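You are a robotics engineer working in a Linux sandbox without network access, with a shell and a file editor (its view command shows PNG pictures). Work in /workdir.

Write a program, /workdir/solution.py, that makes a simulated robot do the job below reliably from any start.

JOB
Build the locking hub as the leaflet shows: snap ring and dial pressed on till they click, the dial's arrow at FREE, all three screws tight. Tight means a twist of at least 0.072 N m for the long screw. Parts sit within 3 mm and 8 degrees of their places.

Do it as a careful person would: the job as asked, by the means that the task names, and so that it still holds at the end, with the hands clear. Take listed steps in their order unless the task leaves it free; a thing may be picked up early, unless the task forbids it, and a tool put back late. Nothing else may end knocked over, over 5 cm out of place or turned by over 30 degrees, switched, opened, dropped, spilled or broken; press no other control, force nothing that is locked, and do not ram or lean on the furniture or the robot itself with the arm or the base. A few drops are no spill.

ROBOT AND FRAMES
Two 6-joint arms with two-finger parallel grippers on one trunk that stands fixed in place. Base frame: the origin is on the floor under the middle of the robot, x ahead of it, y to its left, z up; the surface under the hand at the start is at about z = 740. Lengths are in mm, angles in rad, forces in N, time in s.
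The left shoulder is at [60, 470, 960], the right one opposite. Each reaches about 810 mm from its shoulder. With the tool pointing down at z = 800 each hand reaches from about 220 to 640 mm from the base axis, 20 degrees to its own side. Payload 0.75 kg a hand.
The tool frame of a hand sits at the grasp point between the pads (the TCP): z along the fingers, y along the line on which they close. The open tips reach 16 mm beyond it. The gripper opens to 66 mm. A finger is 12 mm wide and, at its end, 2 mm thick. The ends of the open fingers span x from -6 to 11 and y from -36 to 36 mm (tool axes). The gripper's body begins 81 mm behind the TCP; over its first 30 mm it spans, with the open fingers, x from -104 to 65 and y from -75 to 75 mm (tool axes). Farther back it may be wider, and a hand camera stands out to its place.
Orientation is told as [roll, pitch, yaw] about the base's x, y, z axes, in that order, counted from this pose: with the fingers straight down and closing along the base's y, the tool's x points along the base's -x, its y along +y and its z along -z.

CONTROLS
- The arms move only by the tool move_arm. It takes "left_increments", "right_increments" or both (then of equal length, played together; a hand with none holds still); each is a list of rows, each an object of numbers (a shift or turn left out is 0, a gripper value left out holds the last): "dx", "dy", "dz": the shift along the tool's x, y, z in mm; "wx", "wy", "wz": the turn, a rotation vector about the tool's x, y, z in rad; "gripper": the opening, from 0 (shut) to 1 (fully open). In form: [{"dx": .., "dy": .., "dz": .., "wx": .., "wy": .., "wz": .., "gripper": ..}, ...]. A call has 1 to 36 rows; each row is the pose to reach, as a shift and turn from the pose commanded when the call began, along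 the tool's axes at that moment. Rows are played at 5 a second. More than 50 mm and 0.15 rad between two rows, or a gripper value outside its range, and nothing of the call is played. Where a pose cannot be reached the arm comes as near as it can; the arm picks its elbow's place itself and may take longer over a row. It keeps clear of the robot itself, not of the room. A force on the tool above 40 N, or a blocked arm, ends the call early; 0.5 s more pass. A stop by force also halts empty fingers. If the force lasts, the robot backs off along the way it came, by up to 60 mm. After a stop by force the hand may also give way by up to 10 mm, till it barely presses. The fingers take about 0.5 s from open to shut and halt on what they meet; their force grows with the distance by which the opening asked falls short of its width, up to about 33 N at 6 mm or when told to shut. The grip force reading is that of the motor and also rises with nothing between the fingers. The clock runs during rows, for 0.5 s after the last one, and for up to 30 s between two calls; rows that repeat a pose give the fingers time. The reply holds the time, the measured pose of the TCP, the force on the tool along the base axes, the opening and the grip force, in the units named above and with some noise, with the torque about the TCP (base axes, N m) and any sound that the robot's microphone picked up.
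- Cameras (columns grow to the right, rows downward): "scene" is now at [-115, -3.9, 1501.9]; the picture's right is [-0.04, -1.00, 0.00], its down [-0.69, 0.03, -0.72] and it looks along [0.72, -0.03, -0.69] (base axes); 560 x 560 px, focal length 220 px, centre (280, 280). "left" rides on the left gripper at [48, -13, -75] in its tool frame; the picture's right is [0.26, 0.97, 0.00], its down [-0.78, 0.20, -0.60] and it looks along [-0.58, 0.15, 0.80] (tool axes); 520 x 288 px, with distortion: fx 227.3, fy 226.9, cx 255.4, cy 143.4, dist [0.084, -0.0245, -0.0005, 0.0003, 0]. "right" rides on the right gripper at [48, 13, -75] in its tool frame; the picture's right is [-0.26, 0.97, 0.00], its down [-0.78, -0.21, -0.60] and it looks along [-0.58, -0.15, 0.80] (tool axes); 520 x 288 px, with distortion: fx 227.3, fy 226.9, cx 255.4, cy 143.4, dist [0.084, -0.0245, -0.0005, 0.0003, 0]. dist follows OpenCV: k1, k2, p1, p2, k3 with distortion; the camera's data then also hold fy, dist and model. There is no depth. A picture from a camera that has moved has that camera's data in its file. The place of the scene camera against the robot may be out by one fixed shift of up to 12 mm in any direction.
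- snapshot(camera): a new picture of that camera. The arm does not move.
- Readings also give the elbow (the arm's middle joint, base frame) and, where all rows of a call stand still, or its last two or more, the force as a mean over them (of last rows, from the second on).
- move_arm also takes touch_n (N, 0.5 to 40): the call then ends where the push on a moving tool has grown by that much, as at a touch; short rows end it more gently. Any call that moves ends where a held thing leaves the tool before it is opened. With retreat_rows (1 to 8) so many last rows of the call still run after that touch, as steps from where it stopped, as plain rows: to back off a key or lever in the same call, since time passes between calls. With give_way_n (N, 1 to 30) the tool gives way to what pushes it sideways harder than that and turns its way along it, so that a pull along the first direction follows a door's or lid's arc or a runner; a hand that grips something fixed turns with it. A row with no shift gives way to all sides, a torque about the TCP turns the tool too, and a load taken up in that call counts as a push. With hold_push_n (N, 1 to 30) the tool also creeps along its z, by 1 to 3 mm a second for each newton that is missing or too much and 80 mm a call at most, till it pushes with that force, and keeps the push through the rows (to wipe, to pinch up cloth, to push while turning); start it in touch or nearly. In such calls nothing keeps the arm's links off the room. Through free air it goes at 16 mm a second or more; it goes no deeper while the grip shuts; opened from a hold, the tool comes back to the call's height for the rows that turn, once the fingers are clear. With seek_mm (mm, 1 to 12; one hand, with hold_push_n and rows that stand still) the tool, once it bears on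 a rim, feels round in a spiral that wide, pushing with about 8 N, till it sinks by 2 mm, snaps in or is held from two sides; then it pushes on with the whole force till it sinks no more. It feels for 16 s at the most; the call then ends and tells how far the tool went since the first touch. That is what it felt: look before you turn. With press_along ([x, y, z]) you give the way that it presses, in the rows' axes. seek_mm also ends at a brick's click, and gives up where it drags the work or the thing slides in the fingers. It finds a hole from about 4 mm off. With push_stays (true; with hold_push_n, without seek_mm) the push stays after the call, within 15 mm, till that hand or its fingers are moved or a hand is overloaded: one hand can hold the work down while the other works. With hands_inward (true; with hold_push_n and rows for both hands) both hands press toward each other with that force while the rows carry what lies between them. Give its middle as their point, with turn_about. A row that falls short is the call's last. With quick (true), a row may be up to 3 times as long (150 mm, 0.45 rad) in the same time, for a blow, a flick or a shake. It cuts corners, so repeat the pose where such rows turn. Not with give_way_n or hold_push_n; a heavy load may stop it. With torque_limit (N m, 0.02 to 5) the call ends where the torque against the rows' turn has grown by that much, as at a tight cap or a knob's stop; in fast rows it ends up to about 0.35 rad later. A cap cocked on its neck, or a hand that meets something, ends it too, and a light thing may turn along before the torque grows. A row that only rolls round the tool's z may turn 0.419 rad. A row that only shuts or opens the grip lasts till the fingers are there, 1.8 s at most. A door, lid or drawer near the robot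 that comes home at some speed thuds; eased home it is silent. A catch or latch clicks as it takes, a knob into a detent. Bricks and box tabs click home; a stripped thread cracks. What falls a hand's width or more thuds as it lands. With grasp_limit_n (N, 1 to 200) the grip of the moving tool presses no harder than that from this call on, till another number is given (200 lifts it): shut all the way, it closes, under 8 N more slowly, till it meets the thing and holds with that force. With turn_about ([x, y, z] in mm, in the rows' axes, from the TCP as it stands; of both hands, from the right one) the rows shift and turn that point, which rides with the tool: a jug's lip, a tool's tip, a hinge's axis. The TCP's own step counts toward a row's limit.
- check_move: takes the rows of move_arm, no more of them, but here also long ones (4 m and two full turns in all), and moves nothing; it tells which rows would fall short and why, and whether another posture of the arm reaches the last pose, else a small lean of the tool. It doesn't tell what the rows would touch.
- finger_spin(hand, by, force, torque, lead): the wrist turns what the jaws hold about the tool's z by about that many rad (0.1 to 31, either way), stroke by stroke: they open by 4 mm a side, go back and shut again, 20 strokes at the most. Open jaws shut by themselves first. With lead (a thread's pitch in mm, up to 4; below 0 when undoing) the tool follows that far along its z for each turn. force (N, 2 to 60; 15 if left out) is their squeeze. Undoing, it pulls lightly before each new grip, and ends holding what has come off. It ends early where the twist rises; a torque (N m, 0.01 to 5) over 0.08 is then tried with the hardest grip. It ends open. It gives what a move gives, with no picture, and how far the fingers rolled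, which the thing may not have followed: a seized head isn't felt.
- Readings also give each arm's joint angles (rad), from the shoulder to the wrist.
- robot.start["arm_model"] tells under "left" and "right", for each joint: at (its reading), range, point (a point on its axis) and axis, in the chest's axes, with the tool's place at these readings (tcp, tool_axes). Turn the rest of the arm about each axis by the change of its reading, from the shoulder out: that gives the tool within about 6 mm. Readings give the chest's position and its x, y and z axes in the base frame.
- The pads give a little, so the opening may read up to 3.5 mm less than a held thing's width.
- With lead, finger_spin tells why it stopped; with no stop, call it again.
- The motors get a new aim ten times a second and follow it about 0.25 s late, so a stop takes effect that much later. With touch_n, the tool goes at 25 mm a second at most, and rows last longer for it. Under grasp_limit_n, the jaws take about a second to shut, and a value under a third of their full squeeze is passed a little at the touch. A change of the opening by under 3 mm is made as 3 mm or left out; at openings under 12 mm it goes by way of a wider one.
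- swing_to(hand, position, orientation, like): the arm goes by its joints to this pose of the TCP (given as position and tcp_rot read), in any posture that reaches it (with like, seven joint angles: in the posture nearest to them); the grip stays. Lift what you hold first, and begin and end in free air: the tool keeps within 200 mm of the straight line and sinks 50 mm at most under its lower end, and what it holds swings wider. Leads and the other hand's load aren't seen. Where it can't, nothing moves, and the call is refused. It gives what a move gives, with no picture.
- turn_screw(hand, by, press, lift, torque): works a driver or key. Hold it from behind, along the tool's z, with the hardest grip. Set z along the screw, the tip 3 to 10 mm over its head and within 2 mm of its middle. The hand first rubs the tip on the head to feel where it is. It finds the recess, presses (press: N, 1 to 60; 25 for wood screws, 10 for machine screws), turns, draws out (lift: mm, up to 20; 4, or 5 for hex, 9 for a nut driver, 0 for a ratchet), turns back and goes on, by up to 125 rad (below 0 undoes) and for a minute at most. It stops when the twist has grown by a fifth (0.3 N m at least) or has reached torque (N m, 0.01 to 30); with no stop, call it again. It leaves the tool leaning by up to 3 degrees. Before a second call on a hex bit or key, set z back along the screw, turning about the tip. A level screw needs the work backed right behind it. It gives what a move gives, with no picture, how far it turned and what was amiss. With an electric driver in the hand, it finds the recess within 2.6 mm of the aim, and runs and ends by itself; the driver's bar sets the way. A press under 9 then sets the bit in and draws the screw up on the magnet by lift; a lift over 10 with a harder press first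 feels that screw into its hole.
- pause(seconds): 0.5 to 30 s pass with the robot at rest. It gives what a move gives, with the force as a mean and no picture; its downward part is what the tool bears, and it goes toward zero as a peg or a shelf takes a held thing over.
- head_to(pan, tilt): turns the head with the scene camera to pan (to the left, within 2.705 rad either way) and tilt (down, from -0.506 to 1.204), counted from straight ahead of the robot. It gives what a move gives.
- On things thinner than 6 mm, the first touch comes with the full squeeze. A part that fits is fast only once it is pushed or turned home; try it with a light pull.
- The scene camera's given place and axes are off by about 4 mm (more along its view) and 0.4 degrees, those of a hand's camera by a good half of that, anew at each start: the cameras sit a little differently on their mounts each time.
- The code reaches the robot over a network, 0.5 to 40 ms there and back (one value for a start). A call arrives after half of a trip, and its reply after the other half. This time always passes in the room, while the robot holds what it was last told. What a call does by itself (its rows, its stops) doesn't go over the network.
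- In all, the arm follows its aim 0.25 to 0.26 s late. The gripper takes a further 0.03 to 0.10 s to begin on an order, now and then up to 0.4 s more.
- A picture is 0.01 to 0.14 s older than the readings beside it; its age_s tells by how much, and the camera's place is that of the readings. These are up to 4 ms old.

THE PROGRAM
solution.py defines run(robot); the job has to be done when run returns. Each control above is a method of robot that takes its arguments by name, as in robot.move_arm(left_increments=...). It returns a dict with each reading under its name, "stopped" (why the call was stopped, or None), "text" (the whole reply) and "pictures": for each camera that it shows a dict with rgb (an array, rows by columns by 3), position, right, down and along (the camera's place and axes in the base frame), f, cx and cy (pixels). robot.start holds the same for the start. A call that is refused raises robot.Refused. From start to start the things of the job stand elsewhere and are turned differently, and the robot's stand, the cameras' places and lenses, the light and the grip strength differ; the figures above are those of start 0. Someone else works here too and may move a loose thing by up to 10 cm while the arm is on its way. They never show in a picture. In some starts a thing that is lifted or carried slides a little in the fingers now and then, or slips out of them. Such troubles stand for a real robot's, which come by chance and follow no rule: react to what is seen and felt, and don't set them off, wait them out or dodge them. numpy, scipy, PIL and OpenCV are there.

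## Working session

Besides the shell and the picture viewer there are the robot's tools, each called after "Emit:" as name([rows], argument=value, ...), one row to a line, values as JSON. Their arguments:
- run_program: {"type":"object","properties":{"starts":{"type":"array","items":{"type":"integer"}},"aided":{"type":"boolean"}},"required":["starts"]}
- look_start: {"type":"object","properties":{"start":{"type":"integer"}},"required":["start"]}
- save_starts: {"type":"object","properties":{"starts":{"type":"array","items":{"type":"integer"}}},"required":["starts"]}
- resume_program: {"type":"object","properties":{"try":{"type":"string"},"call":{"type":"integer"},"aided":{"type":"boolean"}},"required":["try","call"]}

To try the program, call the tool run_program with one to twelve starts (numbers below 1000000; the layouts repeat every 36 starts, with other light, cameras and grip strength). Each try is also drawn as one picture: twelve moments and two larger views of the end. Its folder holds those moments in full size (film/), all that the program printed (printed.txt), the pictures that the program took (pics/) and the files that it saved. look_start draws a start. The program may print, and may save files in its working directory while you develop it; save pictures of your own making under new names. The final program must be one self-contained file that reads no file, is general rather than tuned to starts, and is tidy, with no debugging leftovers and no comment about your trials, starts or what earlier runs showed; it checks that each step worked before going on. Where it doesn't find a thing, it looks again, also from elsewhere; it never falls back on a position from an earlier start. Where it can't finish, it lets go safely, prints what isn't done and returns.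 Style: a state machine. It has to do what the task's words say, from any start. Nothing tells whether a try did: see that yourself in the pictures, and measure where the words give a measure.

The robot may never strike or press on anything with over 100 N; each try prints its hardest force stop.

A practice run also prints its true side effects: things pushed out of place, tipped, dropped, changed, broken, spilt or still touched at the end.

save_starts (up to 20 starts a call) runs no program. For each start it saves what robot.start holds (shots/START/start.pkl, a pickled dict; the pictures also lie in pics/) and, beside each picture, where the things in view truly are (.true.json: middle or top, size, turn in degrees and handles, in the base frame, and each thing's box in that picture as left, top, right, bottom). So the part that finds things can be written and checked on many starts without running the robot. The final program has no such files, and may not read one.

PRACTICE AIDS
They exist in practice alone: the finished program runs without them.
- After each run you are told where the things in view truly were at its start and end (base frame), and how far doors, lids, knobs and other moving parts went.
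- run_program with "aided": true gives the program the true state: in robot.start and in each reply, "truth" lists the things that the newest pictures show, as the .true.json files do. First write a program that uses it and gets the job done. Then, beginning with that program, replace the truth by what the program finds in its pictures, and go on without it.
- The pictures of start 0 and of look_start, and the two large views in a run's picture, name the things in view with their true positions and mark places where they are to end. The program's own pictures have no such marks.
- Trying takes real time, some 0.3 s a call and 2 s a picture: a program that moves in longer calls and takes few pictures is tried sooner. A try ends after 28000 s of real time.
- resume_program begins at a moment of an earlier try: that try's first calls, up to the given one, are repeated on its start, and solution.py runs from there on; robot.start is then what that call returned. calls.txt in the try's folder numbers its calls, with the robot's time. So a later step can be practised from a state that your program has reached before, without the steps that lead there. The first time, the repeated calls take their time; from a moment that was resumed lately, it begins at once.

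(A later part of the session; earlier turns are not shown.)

```bash
cd /workdir; for s in 40 45 46 50; do echo "## $s"; awk '/^== c9/{f=1} /^== c10/{f=0} f{print}' runs/055_start$s/dbg.txt | grep "^PLAN\|^SHOVE\|first pic\|second pic\|TROUBLE\|STOPPED\|width" | sed 's/hub cover//; s/tilt 0.0. //; s/the commanded pose.*//; s/  */ /g' | cut -c1-135 | head -44; done
```

```text
## 40
SHOVE left worth 0.56 [626.46 3.88 740.11] [632.02 -27.63 740.11] lean 0.78
PLAN right worth 0.86 at [632. -28. 740.] lean 0.78 heading 27 turn 50 [ 590. -160.] True t 788
 first pic 157 score 0.68 [ 5.1 9.3 0.3 -0.3 0.1 -1.8] TRUE 622 -17 z740..760 yaw 76 tilt 0
PLAN right worth 0.61 at [624. -21. 740.] lean 0.78 heading 45 turn 100 [ 590. -175.] True t 801
 first pic 158 score 0.79 [ 1.3 -0.1 0.3 0. -0.2 0.2] TRUE 622 -17 z740..760 yaw 76 tilt 0
 second pic 159 score [0.78 0.74] [-0.2 0.6 0.3 0.2 -0. 0.4] [623.94 -19.42 740.87]
 width 37.8 force 32.8
 [631] STOPPED: stopped in row 4 (right hand): the held thing left the tool; 
PLAN right worth 1.46 at [617. -52. 740.] lean 0.94 heading 61 turn 80 [ 590. -190.] True t 831
 first pic 160 score 0.24 [-2.7 4.5 -1.1 -0.4 0.5 56.8] TRUE 612 -17 z740..760 yaw 73 tilt 0
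TROUBLE Trouble the is not where it was in close_in setbacks 2.5 t 837
PLAN right worth 1.14 at [616. -19. 740.] lean 0.86 heading 52 turn 70 [ 605. -145.] True t 929
 first pic 193 score 0.85 [-1.9 1.3 -0.3 -0.3 0.2 -0.3] TRUE 612 -17 z740..760 yaw 73 tilt 0
 second pic 194 score [0.83 0.74] [-0.2 1. 1.5 0.2 -0.1 0.1] [613.2 -20.63 741.3 ]
 width 37.4 force 32.6
 [756] STOPPED: stopped in row 7 (right hand): the held thing left the tool; 
PLAN right worth 1.52 at [610. -70. 740.] lean 0.60 heading 61 turn 40 [ 605. -145.] True t 974
 first pic 195 score 0.22 [ 8.6 8.9 1.6 0.5 -0.8 36.7] TRUE 603 -37 z740..760 yaw 72 tilt 0
TROUBLE Trouble the is not where it was in close_in setbacks 4.0 t 978
PLAN right worth 1.23 at [607. -40. 740.] lean 0.72 heading 42 turn 40 [ 605. -145.] True t 1071
 first pic 228 score 0.81 [-0.3 1.3 0.6 -0.5 -0. -0.7] TRUE 603 -37 z740..760 yaw 72 tilt 0
 second pic 229 score [0.78 0.81] [-0.7 0.9 0.4 0.3 0.1 0.2] [604.53 -40.22 741.03]
 width 37.8 force 32.5
 [884] STOPPED: stopped in row 8 (right hand): the held thing left the tool; 
PLAN right worth 1.80 at [607. -72. 740.] lean 0.66 heading 1 turn 40 [ 605. -145.] True t 1126
 first pic 230 score 0.74 [11.4 15. 0.4 -0.6 0.2 8.8] TRUE 598 -52 z740..760 yaw 70 tilt 0
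PLAN right worth 1.72 at [599. -55. 740.] lean 0.66 heading 40 turn 40 [ 605. -145.] True t 1131
 first pic 231 score 0.84 [-0.4 -0.3 0.2 0.3 -0. 0.1] TRUE 598 -52 z740..760 yaw 70 tilt 0
 second pic 232 score [0.83 0.82] [-0.3 0.1 0.6 0.2 -0.1 0.1] [599.26 -55.55 741.24]
 width 37.8 force 33.3
 [906] STOPPED: stopped in row 7 (right hand): the held thing left the tool; 
PLAN right worth 2.20 at [602. -83. 740.] lean 0.48 heading 70 turn 40 [ 590. -235.] True t 1159
 first pic 233 score 0.22 [14.9 15. -1.6 -0.2 -0. -8.5] TRUE 598 -53 z740..760 yaw 73 tilt 0
TROUBLE Trouble the is not where it was in close_in setbacks 7.0 t 1164
PLAN right worth 1.18 at [601. -56. 740.] lean 0.94 heading 63 turn 60 [ 605. -145.] True t 1256
 first pic 266 score 0.83 [ 1. 0.7 0.6 0.1 -0.2 0.1] TRUE 598 -53 z740..760 yaw 73 tilt 0
 second pic 267 score [0.83 0.72] [-0.8 -0.1 0.9 -0.1 0.2 0. ] [600.21 -55.8 741.7 ]
 width 36.8 force 32.9
PLAN right worth 2.19 at [ 604. -138. 740.] lean 0.28 heading 60 turn 0 [ 380. -220.] False t 1302
 first pic 268 score 0.89 [ 4.5 1.7 1.9 -0.5 0.9 -4.7] TRUE 604 -131 z740..760 yaw 56 tilt 0
 second pic 269 score [0.86 0.85] [-0.9 0.6 0.1 0.1 -0.5 0. ] [ 604.05 -133.8 741.95]
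 width 40.1 force 32.8
PLAN right worth 1.84 at [ 382. -221. 740.] lean 0.28 heading 0 turn 0 None False t 1339
 first pic 272 score 0.87 [ 0.8 -0.4 1.8 -0.1 -0.1 0.4] TRUE 382 -219 z740..760 yaw 1 tilt 0
## 45
PLAN right worth 0.33 at [ 663. -137. 740.] lean 0.78 heading 5 turn 150 [425. -85.] True t 702
 first pic 149 score 0.77 [ 4.6 -0.1 -1.3 0.4 -0.3 0.3] TRUE 661 -126 z740..760 yaw 176 tilt 0
 second pic 150 score [0.71 0.71] [ 1.3 -0.6 1.6 -0.3 -0.3 0.5] [ 657.44 -136.01 740.34]
 width 36.7 force 32.9
 [590] STOPPED: stopped in row 11 (right hand): the held thing left the tool; 
PLAN right worth 1.00 at [ 580. -113. 740.] lean 0.28 heading 28 turn 280 [410. 5.] False t 733
 first pic 151 score 0.24 [-22.1 3.1 -3.2 0.4 -0. 30.5] TRUE 610 -108 z740..760 yaw 170 tilt 0
TROUBLE Trouble the is not where it was in close_in setbacks 0.5 t 740
PLAN right worth 1.05 at [ 609. -117. 740.] lean 0.35 heading 29 turn 240 [410. 80.] False t 834
 first pic 184 score 0.80 [ 1.1 1.9 0.1 -0. 0.2 0.1] TRUE 610 -108 z740..760 yaw 170 tilt 0
 second pic 185 score [0.81 0.8 ] [ 0.7 0.2 0.2 0.2 -0.3 -0. ] [ 607.29 -118.8 740.53]
 width 40.0 force 33.0
 [717] STOPPED: stopped in row 8 (right hand): the held thing left the tool; 
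TROUBLE Trouble the hand was stopped on its way in set_down setbacks 1.5 t 872
PLAN right worth 1.09 at [ 609. -108. 740.] lean 0.35 heading 49 turn 280 [410. 5.] False t 964
 first pic 219 score 0.82 [ 1.7 1.7 0.1 -0.1 -0. 0.3] TRUE 609 -99 z740..760 yaw 189 tilt 0
 second pic 220 score [0.78 0.81] [ 1. -0.1 0.1 -0. -0.2 -0.1] [ 606.46 -109.47 740.42]
 width 40.0 force 33.3
PLAN left worth 1.51 at [412. 6. 740.] lean 0.35 heading -110 turn 0 None False t 1022
 first pic 223 score 0.85 [-1.5 0.9 0.8 -0. 0.2 0. ] TRUE 412 13 z740..760 yaw -80 tilt 0
 second pic 224 score [0.85 0.86] [ 0.2 -0.2 0.2 -0.1 0. -0. ] [412.15 6.88 740.98]
 width 41.0 force 33.1
## 46
PLAN right worth 0.33 at [613. 12. 740.] lean 0.94 heading 51 turn 10 [ 575. -100.] True t 701
 first pic 147 score 0.73 [-1.7 -3.4 -0.9 -0.8 0.5 0. ] TRUE 603 8 z740..760 yaw 11 tilt 0
 second pic 148 score [0.73 0.08] [-0. -0.1 -0.2 -0.1 -0. -0.2] [611.66 7.93 739.03]
TROUBLE Trouble the two views of the do not agree in close_in setbacks 0 t 720
PLAN right worth 0.44 at [612. 8. 741.] lean 0.94 heading 31 turn 340 [575. -85.] True t 726
 first pic 149 score 0.72 [-3.2 7.3 0.1 0.9 0.2 0.7] TRUE 603 8 z740..760 yaw 11 tilt 0
 second pic 150 score [0.75 0.11] [-0.3 -0.1 0.2 0.2 -0.4 -0.1] [606.84 14.39 740.99]
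TROUBLE Trouble the two views of the do not agree in close_in setbacks 1 t 739
PLAN right worth 0.23 at [607. 15. 741.] lean 0.94 heading 52 turn 10 [ 575. -100.] True t 746
 first pic 151 score 0.77 [ 3.6 -6.1 0.3 -0.3 -1.1 -1.1] TRUE 603 8 z740..760 yaw 11 tilt 0
 second pic 152 score [0.78 0.18] [ 0.3 0.1 0.4 -0.1 -0.2 0.1] [612.19 9.47 741.13]
TROUBLE Trouble the two views of the do not agree in close_in setbacks 2 t 758
PLAN right worth 0.64 at [613. 12. 740.] lean 0.94 heading 31 turn 350 [590. -70.] True t 847
 first pic 185 score 0.83 [-2.5 0.8 0.8 -0.2 -0.5 0.1] TRUE 603 8 z740..760 yaw 11 tilt 0
 second pic 186 score [0.82 0.61] [-0.3 0.3 1.8 0.3 0.2 0.2] [610.41 12.44 742.65]
 width 38.1 force 32.0
 [716] STOPPED: stopped in row 7 (right hand): the held thing left the tool; 
PLAN right worth 1.62 at [601. -25. 740.] lean 0.86 heading 22 turn 350 [365. -85.] True t 881
 first pic 187 score 0.14 [-16.8 -2.4 -0.9 0.1 0.1 -80.5] TRUE 597 1 z740..760 yaw 1 tilt 0
TROUBLE Trouble the is not where it was in close_in setbacks 3.5 t 887
PLAN right worth 0.58 at [607. 5. 740.] lean 0.86 heading 51 turn 10 [560. -85.] True t 980
 first pic 220 score 0.88 [-1.3 0.7 0.6 -0.5 -0.4 0.1] TRUE 597 1 z740..760 yaw 1 tilt 0
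 second pic 221 score [0.85 0.77] [-1.7 -0.6 1. 0.3 0.3 0. ] [603.67 5.22 741.72]
 width 37.0 force 31.9
PLAN right worth 2.28 at [559. -80. 740.] lean 0.28 heading 10 turn 100 [380. -40.] False t 1027
 first pic 222 score 0.85 [ 4.2 3.8 2.3 -0.3 -0.3 1.6] TRUE 553 -81 z740..760 yaw 11 tilt 0
 second pic 223 score [0.84 0.8 ] [-1.1 -0.7 -0.5 0.1 0. -0.2] [561.34 -76.4 741.77]
 width 40.6 force 32.0
PLAN left worth 1.87 at [381. -40. 740.] lean 0.20 heading -40 turn 0 None False t 1063
 first pic 226 score 0.89 [ 2.7 3.5 -0.3 -0.3 -0.3 -1.7] TRUE 370 -43 z740..760 yaw 98 tilt 0
 second pic 227 score [0.88 0.89] [ 0.2 0.3 0.3 0. -0.1 0.1] [377.19 -37.53 739.96]
 width 39.9 force 31.8
## 50
PLAN right worth 1.49 at [556. -66. 740.] lean 0.35 heading 70 turn 80 [350. 95.] False t 763
 first pic 153 score 0.10 [-17.2 -4. -1.3 0.1 0.1 -53.6] TRUE 557 -123 z740..760 yaw 90 tilt 0
TROUBLE Trouble the is not where it was in close_in setbacks 0 t 774
PLAN right worth 1.70 at [ 555. -121. 740.] lean 0.28 heading 60 turn 10 [365. -40.] False t 862
 first pic 186 score 0.89 [-0.9 0.6 1. -0.5 -0.3 -0. ] TRUE 557 -123 z740..760 yaw 90 tilt 0
 second pic 187 score [0.88 0.79] [0.1 0.6 0.3 0.3 0.1 0. ] [ 553.71 -122.18 741.62]
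 width 40.3 force 30.8
PLAN left worth 2.35 at [369. -37. 740.] lean 0.00 heading 70 turn 0 None False t 917
 first pic 190 score 0.84 [ 1.9 -0.2 0.8 1.1 -0.9 1.5] TRUE 373 -37 z740..760 yaw 12 tilt 0
 second pic 191 score [0.84 0.85] [-0.1 -0.1 -0.3 -0.1 0.2 0. ] [370.52 -36.62 740.47]
 width 40.7 force 30.9
TROUBLE Trouble the does not go in in insert setbacks 1.5 t 1041
PLAN left worth 2.30 at [349. 96. 740.] lean 0.00 heading 100 turn 0 None False t 1068
 first pic 211 score 0.82 [ 1.4 -1.7 1.7 0.5 -0.1 0.2] TRUE 353 94 z740..760 yaw 0 tilt 0
 second pic 212 score [0.83 0.81] [-0. 0.4 -0.2 -0.2 0.1 0.1] [350.48 94.74 741.42]
 width 40.3 force 31.2
```

```bash
cd /workdir; awk '/^== c1 /{f=1} /^== c2/{f=0} f{print}' runs/055_start43/dbg.txt | grep "inspect\|poke\|^PLAN" | sed 's/  */ /g' | cut -c1-170 | head -36; for f in runs/055_*/dbg.txt; do awk '/^== c2/{exit} /inspect/{s=$0} /^== c1 /{a=s} END{sub(/.*off/,"",a); sub(/.*off/,"",s); print a " || " s}' $f | sed 's/  */ /g'; done
```

```text
PLAN dowel pin left worth 2.29 at [312. 434. 740.] tilt 0.00 lean 0.10 heading -106 turn 20 None False t 260
 inspect pics [69, 70] part [0.58 0.9 ] hub [0.87 0.7 ] off [ 0.3 -0.1 7.5 0.4 -0.1 -0. ] TRUE 522 109 z766..793 yaw 191 tilt 2
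 poke 8 [ 1.64 3.04 -1.61] F [-0. 1. 8.] 
 poke 12 [ 1.34 3.1 -2.99] F [-4. 0. 13.] 
 poke 17 [ 1.86 2.96 -3.32] F [ 7. 0. 18.] 
 poke 21 [ 2.03 2.97 -3.53] F [-3. -0. 23.] 
 poke 26 [ 1.99 2.55 -3.83] F [12. 1. 29.] 
 poke 30 [ 0.65 2.04 -4.58] F [-7. -0. 24.] 
 inspect pics [71, 72] part [0.73 0.91] hub [0.88 0.69] off [ 1.2 0.4 3.7 -3.5 -1.4 0. ] TRUE 522 109 z760..787 yaw 191 tilt 5
 poke 8 [-0.17 -0.01 -2.63] F [ 2. 1. 12.] 
 poke 12 [-0.14 0.21 -2.83] F [-6. -1. 18.] 
 poke 17 [ 0. 0.19 -3.03] F [-7. -0. 20.] 
 poke 21 [ 0.07 0.19 -3.14] F [ 1. -1. 25.] 
 poke 26 [ 0.26 0.21 -3.43] F [-12. -0. 28.] 
 poke 30 [ 0.41 0.14 -4.34] F [-2. 1. 33.] 
 inspect pics [73, 74] part [0.76 0.8 ] hub [0.88 0.68] off [ 1. 0.2 3.4 -3. -0.1 0. ] TRUE 522 109 z759..786 yaw 191 tilt 4
 poke 8 [ 0.17 0.74 -3.16] F [-0. -0. 11.] 
 poke 12 [ 0.24 0.8 -3.36] F [-7. -1. 16.] 
 poke 17 [ 0.38 0.79 -3.46] F [-7. 0. 19.] 
 poke 21 [ 0.6 0.83 -3.66] F [ 7. 0. 27.] 
 poke 26 [ 0.38 0.79 -3.66] F [-8. 0. 26.] 
 poke 30 [ 0.32 0.86 -3.96] F [-3. -0. 33.] 
 inspect pics [75, 76] part [0.76 0.85] hub [0.89 0.68] off [ 0.8 0. 3.2 -3.4 0.4 0. ] TRUE 522 109 z759..786 yaw 191 tilt 4
 poke 8 [ 0.36 0.28 -3.58] F [-0. -0. 12.] 
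 poke 12 [ 0.61 0.35 -3.8 ] F [ 0. -0. 19.] 
 poke 17 [ 0.75 0.34 -3.9 ] F [ 1. -0. 24.] 
 poke 21 [ 0.61 0.35 -4. ] F [-9. 0. 23.] 
 poke 26 [ 0.38 0.33 -4.09] F [-10. -0. 26.] 
 poke 30 [ 0.35 0.05 -4.19] F [-11. -0. 31.] 
 inspect pics [77, 78] part [0.79 0.86] hub [0.86 0.7 ] off [ 0.6 0.1 3.2 -3.1 0.7 0. ] TRUE 522 109 z759..786 yaw 191 tilt 4
 poke 8 [ 0.38 -0.45 -3.16] F [-2. -1. 10.] 
 poke 12 [ 0.63 -0.34 -3.48] F [ 1. -0. 18.] 
 poke 17 [ 0.61 -0.41 -3.59] F [-7. 0. 19.] 
 poke 21 [ 0.59 -0.44 -3.62] F [-10. -0. 24.] 
 poke 26 [ 0.3 -0.48 -3.77] F [-5. -1. 26.] 
 poke 30 [ 0.45 -0.51 -3.98] F [-5. -1. 33.] 
 [-0.2 -0.3 1.3 -1.7 0.8 0. ] TRUE 471 162 z759..785 yaw 188 tilt 0 || [-0.6 -0.7 -1.2 0.4 0.7 0. ] TRUE 471 108 z759..786 yaw 24 tilt 5
 [ 0.2 -0.2 0.7 -0.2 -1.6 0. ] TRUE 521 12 z759..785 yaw 143 tilt 3 || [ 0.6 0.4 1.4 -1.4 1.1 0. ] TRUE 522 -41 z759..786 yaw -1 tilt 4
 [ 0.6 0.3 0.6 1.5 1.9 -0. ] TRUE 522 11 z759..785 yaw 33 tilt 3 || [ 0.2 0.1 2.4 1.9 -2.5 0. ] TRUE 521 -42 z761..788 yaw -55 tilt 5
 [-0.5 -0.1 0.8 -0.4 -1.4 0. ] TRUE 522 11 z759..785 yaw 239 tilt 3 || [-0.1 0.3 0.6 1.4 0.4 0. ] TRUE 522 -42 z759..785 yaw 104 tilt 1
 [-0.3 -0. 1.6 -1.3 -0.5 0. ] TRUE 572 62 z759..785 yaw 163 tilt 0 || [ 0.3 -0.2 0.7 0.6 -0.7 -0. ] TRUE 572 8 z759..785 yaw 153 tilt 0
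 [-0.3 -0.2 0.6 1.8 -0.7 -0. ] TRUE 521 161 z759..786 yaw 32 tilt 5 || [ 0.8 0.1 -0.1 0.6 0.6 0. ] TRUE 522 109 z759..785 yaw 191 tilt 4
 [ 1.1 -0.2 1. 2.5 1.3 -0. ] TRUE 572 61 z759..786 yaw 151 tilt 5 || [-0.4 0.1 0.8 0.6 -0.7 -0. ] TRUE 571 9 z759..786 yaw 213 tilt 5
 [ 0.2 -0.2 2.2 -1. 0.6 -0. ] TRUE 522 111 z759..785 yaw -31 tilt 1 || [-0. 0.4 1.2 -2.5 -0.7 0. ] TRUE 521 58 z759..786 yaw 92 tilt 5
 [ 0.1 -0.4 1.1 1.7 1.1 0. ] TRUE 522 111 z759..785 yaw 189 tilt 3 || [ 0. -0.1 0.6 1. 0.8 -0. ] TRUE 522 58 z759..785 yaw 98 tilt 2
 [-0.1 -0.3 1.3 -0. -2. -0. ] TRUE 471 -39 z759..785 yaw 162 tilt 3 || [ 1.1 0.5 1.2 1.5 -0.9 -0. ] TRUE 472 -91 z759..785 yaw 151 tilt 0
 [-0.5 0.1 0.2 -2.1 1.8 0. ] TRUE 522 -38 z759..785 yaw -56 tilt 4 || [-0.1 -0.4 0.8 0.5 0.4 -0. ] TRUE 522 -91 z759..785 yaw 261 tilt 0
 [ 0.4 -0.2 0.6 -0.8 1.1 0. ] TRUE 472 111 z759..785 yaw 215 tilt 0 || [-0.1 0.1 0.8 -2.6 -0.5 0. ] TRUE 472 59 z759..786 yaw -14 tilt 4
```

```bash
cd /workdir; for s in 39 42 53 41 37 40 45 50; do echo "## $s"; awk '/^== c10/{f=1} /^== c13/{f=0} f{print}' runs/055_start$s/dbg.txt | grep -B4 "TROUBLE\|JUDGE" | grep -v "push\|approach\|^==\|^--\|  hub \|calibr" | sed 's/long screw//; s/tilt 0.0. //; s/the commanded pose.*//; s/  */ /g' | cut -c1-175 | head -14; done;  for f in runs/055_*/dbg.txt; do awk '/^== c10/{f=1} /^== c13/{f=0} f&&/inspect/{print}' $f | sed 's/.*off//; s/  */ /g; s/\[ */[/' | awk '{printf "%s/%s ", $3, $(NF-4)} END{print ""}'; done
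```

```text
## 39
PLAN left worth 2.08 at [649. 150. 752.] lean 0.66 heading -54 turn 0 None False t 827
 first pic 163 score 0.80 [ 5.5 -1.5 0.4 0.2 -0.1 0. ] TRUE 641 152 z752..816 yaw 6 tilt 0
 second pic 164 score [0.83 0.31] [ 0. -0.1 0.1 0. 0. -0.2] [655.08 148.87 752.49]
TROUBLE Trouble the two views of the do not agree in close_in setbacks 0 t 842
## 42
 inspect pics [236, 237] part [0.69 0.59] hub [0.24 0.83 0.11 0.53 0. 0. 0.72 0.59 0.7 0.74] off [-0.7 -0.3 9. 0.2 -0.5 -0. ] TRUE 521 6 z769..833 yaw 238 tilt 0
 JUDGE not seated [-0.7 -0.3 9. 0.2 -0.5 -0. ]
PLAN right worth 2.13 at [524. 6. 770.] lean 0.60 heading 40 turn 230 None False t 1171
 first pic 238 score 0.84 [-1.5 4.8 -1.2 -0.1 -0.1 0. ] TRUE 521 6 z769..833 yaw 238 tilt 0
 second pic 239 score [0.85 0.26] [-0.5 0.6 -0.5 -0. -0. -0.2] [529.54 4.88 768.38]
TROUBLE Trouble the two views of the do not agree in close_in setbacks 0.5 t 1183
## 53
PLAN left worth 2.08 at [599. 132. 752.] lean 0.66 heading -78 turn 10 None False t 919
 first pic 194 score 0.64 [ 4.4 -4.4 -2.4 0.1 0. 0. ] TRUE 598 134 z752..816 yaw 5 tilt 0
 second pic 195 score [0.66 0.31] [-1.8 1.4 1.6 -0. -0. -0.2] [601.67 129.44 751.33]
TROUBLE Trouble the two views of the do not agree in close_in setbacks 0 t 931
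## 41
 second pic 198 score [0.53 0.41] [ 3.2 0.6 -5.5 -0.2 0.2 -0.4] [638.12 134.38 747.01]
 miss [0.36 0.77 0.8 ]
 width 5.5 force 30.8
TROUBLE Trouble the fingers missed the in pick setbacks 0 t 1000
## 37
 inspect pics [270, 271] part [0.83 0.74] hub [0.69 0.79 0.04 0.53 0. 0. 0.88 0.72 0.76 0.72] off [ 0.2 -0.2 12. 1.3 -0.2 0. ] TRUE 483 135 z769..833 yaw -11 tilt 0
 JUDGE not seated [ 0.2 -0.2 12. 1.3 -0.2 0. ]
 miss [ 0.45 -0.42 1.74]
 width 7.8 force 31.9
 [1086] STOPPED: stopped in row 5 (left hand): the held thing left the tool; 
TROUBLE Trouble the hand did not come up freely in pick setbacks 0.5 t 1351
 expected 0.87
 expected hub dial 0.85
 expected stubby screwdriver 0.82
 sought 0.51 5 None 
TROUBLE Trouble no hand can take the in shove setbacks 1.5 t 1441
TROUBLE Trouble no hand can take the in shove setbacks 2.5 t 1476
 second pic 339 score [0.55 0.52] [-0.8 -0.2 -6.1 -0.5 -0. -0.4] [294.83 487.35 732.93]
 miss [ 1.28 0.51 -0.31]
## 40
## 45
## 50
12./z769..833 
7.1/z769..833 8.6/z769..833 7.1/z769..833 
-0.1/z769..833 4.2/z769..833 7.7/z769..833 
7.5/z769..833 7.6/z769..833 8./z769..833 
-0.4/z769..833 4.8/z769..833 9./z769..833 7.7/z769..833 
7.4/z769..833 5.1/z769..833 7.9/z769..833 
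0.8/z769..833 7.9/z769..833 7.9/z769..833 
4.5/z769..833 7.5/z769..833 7.8/z769..833 
4.5/z769..833 4.5/z769..833 7.8/z769..833 
4.3/z769..833 4.7/z769..833 8.3/z769..833 
3.1/z769..833 8./z769..833 8.5/z769..833 
5.1/z769..833 4.3/z769..833 7.9/z769..833 
```

```bash
cd /workdir && wc -l src/*.py
```

```text
   123 src/a_math.py
   109 src/b_kin.py
   229 src/c_arm.py
    84 src/d_camera.py
   295 src/d_fit.py
   151 src/e_shapes.py
   176 src/f_plan.py
   404 src/h_work.py
   286 src/i_survey.py
   656 src/k_job.py
  2513 total
```

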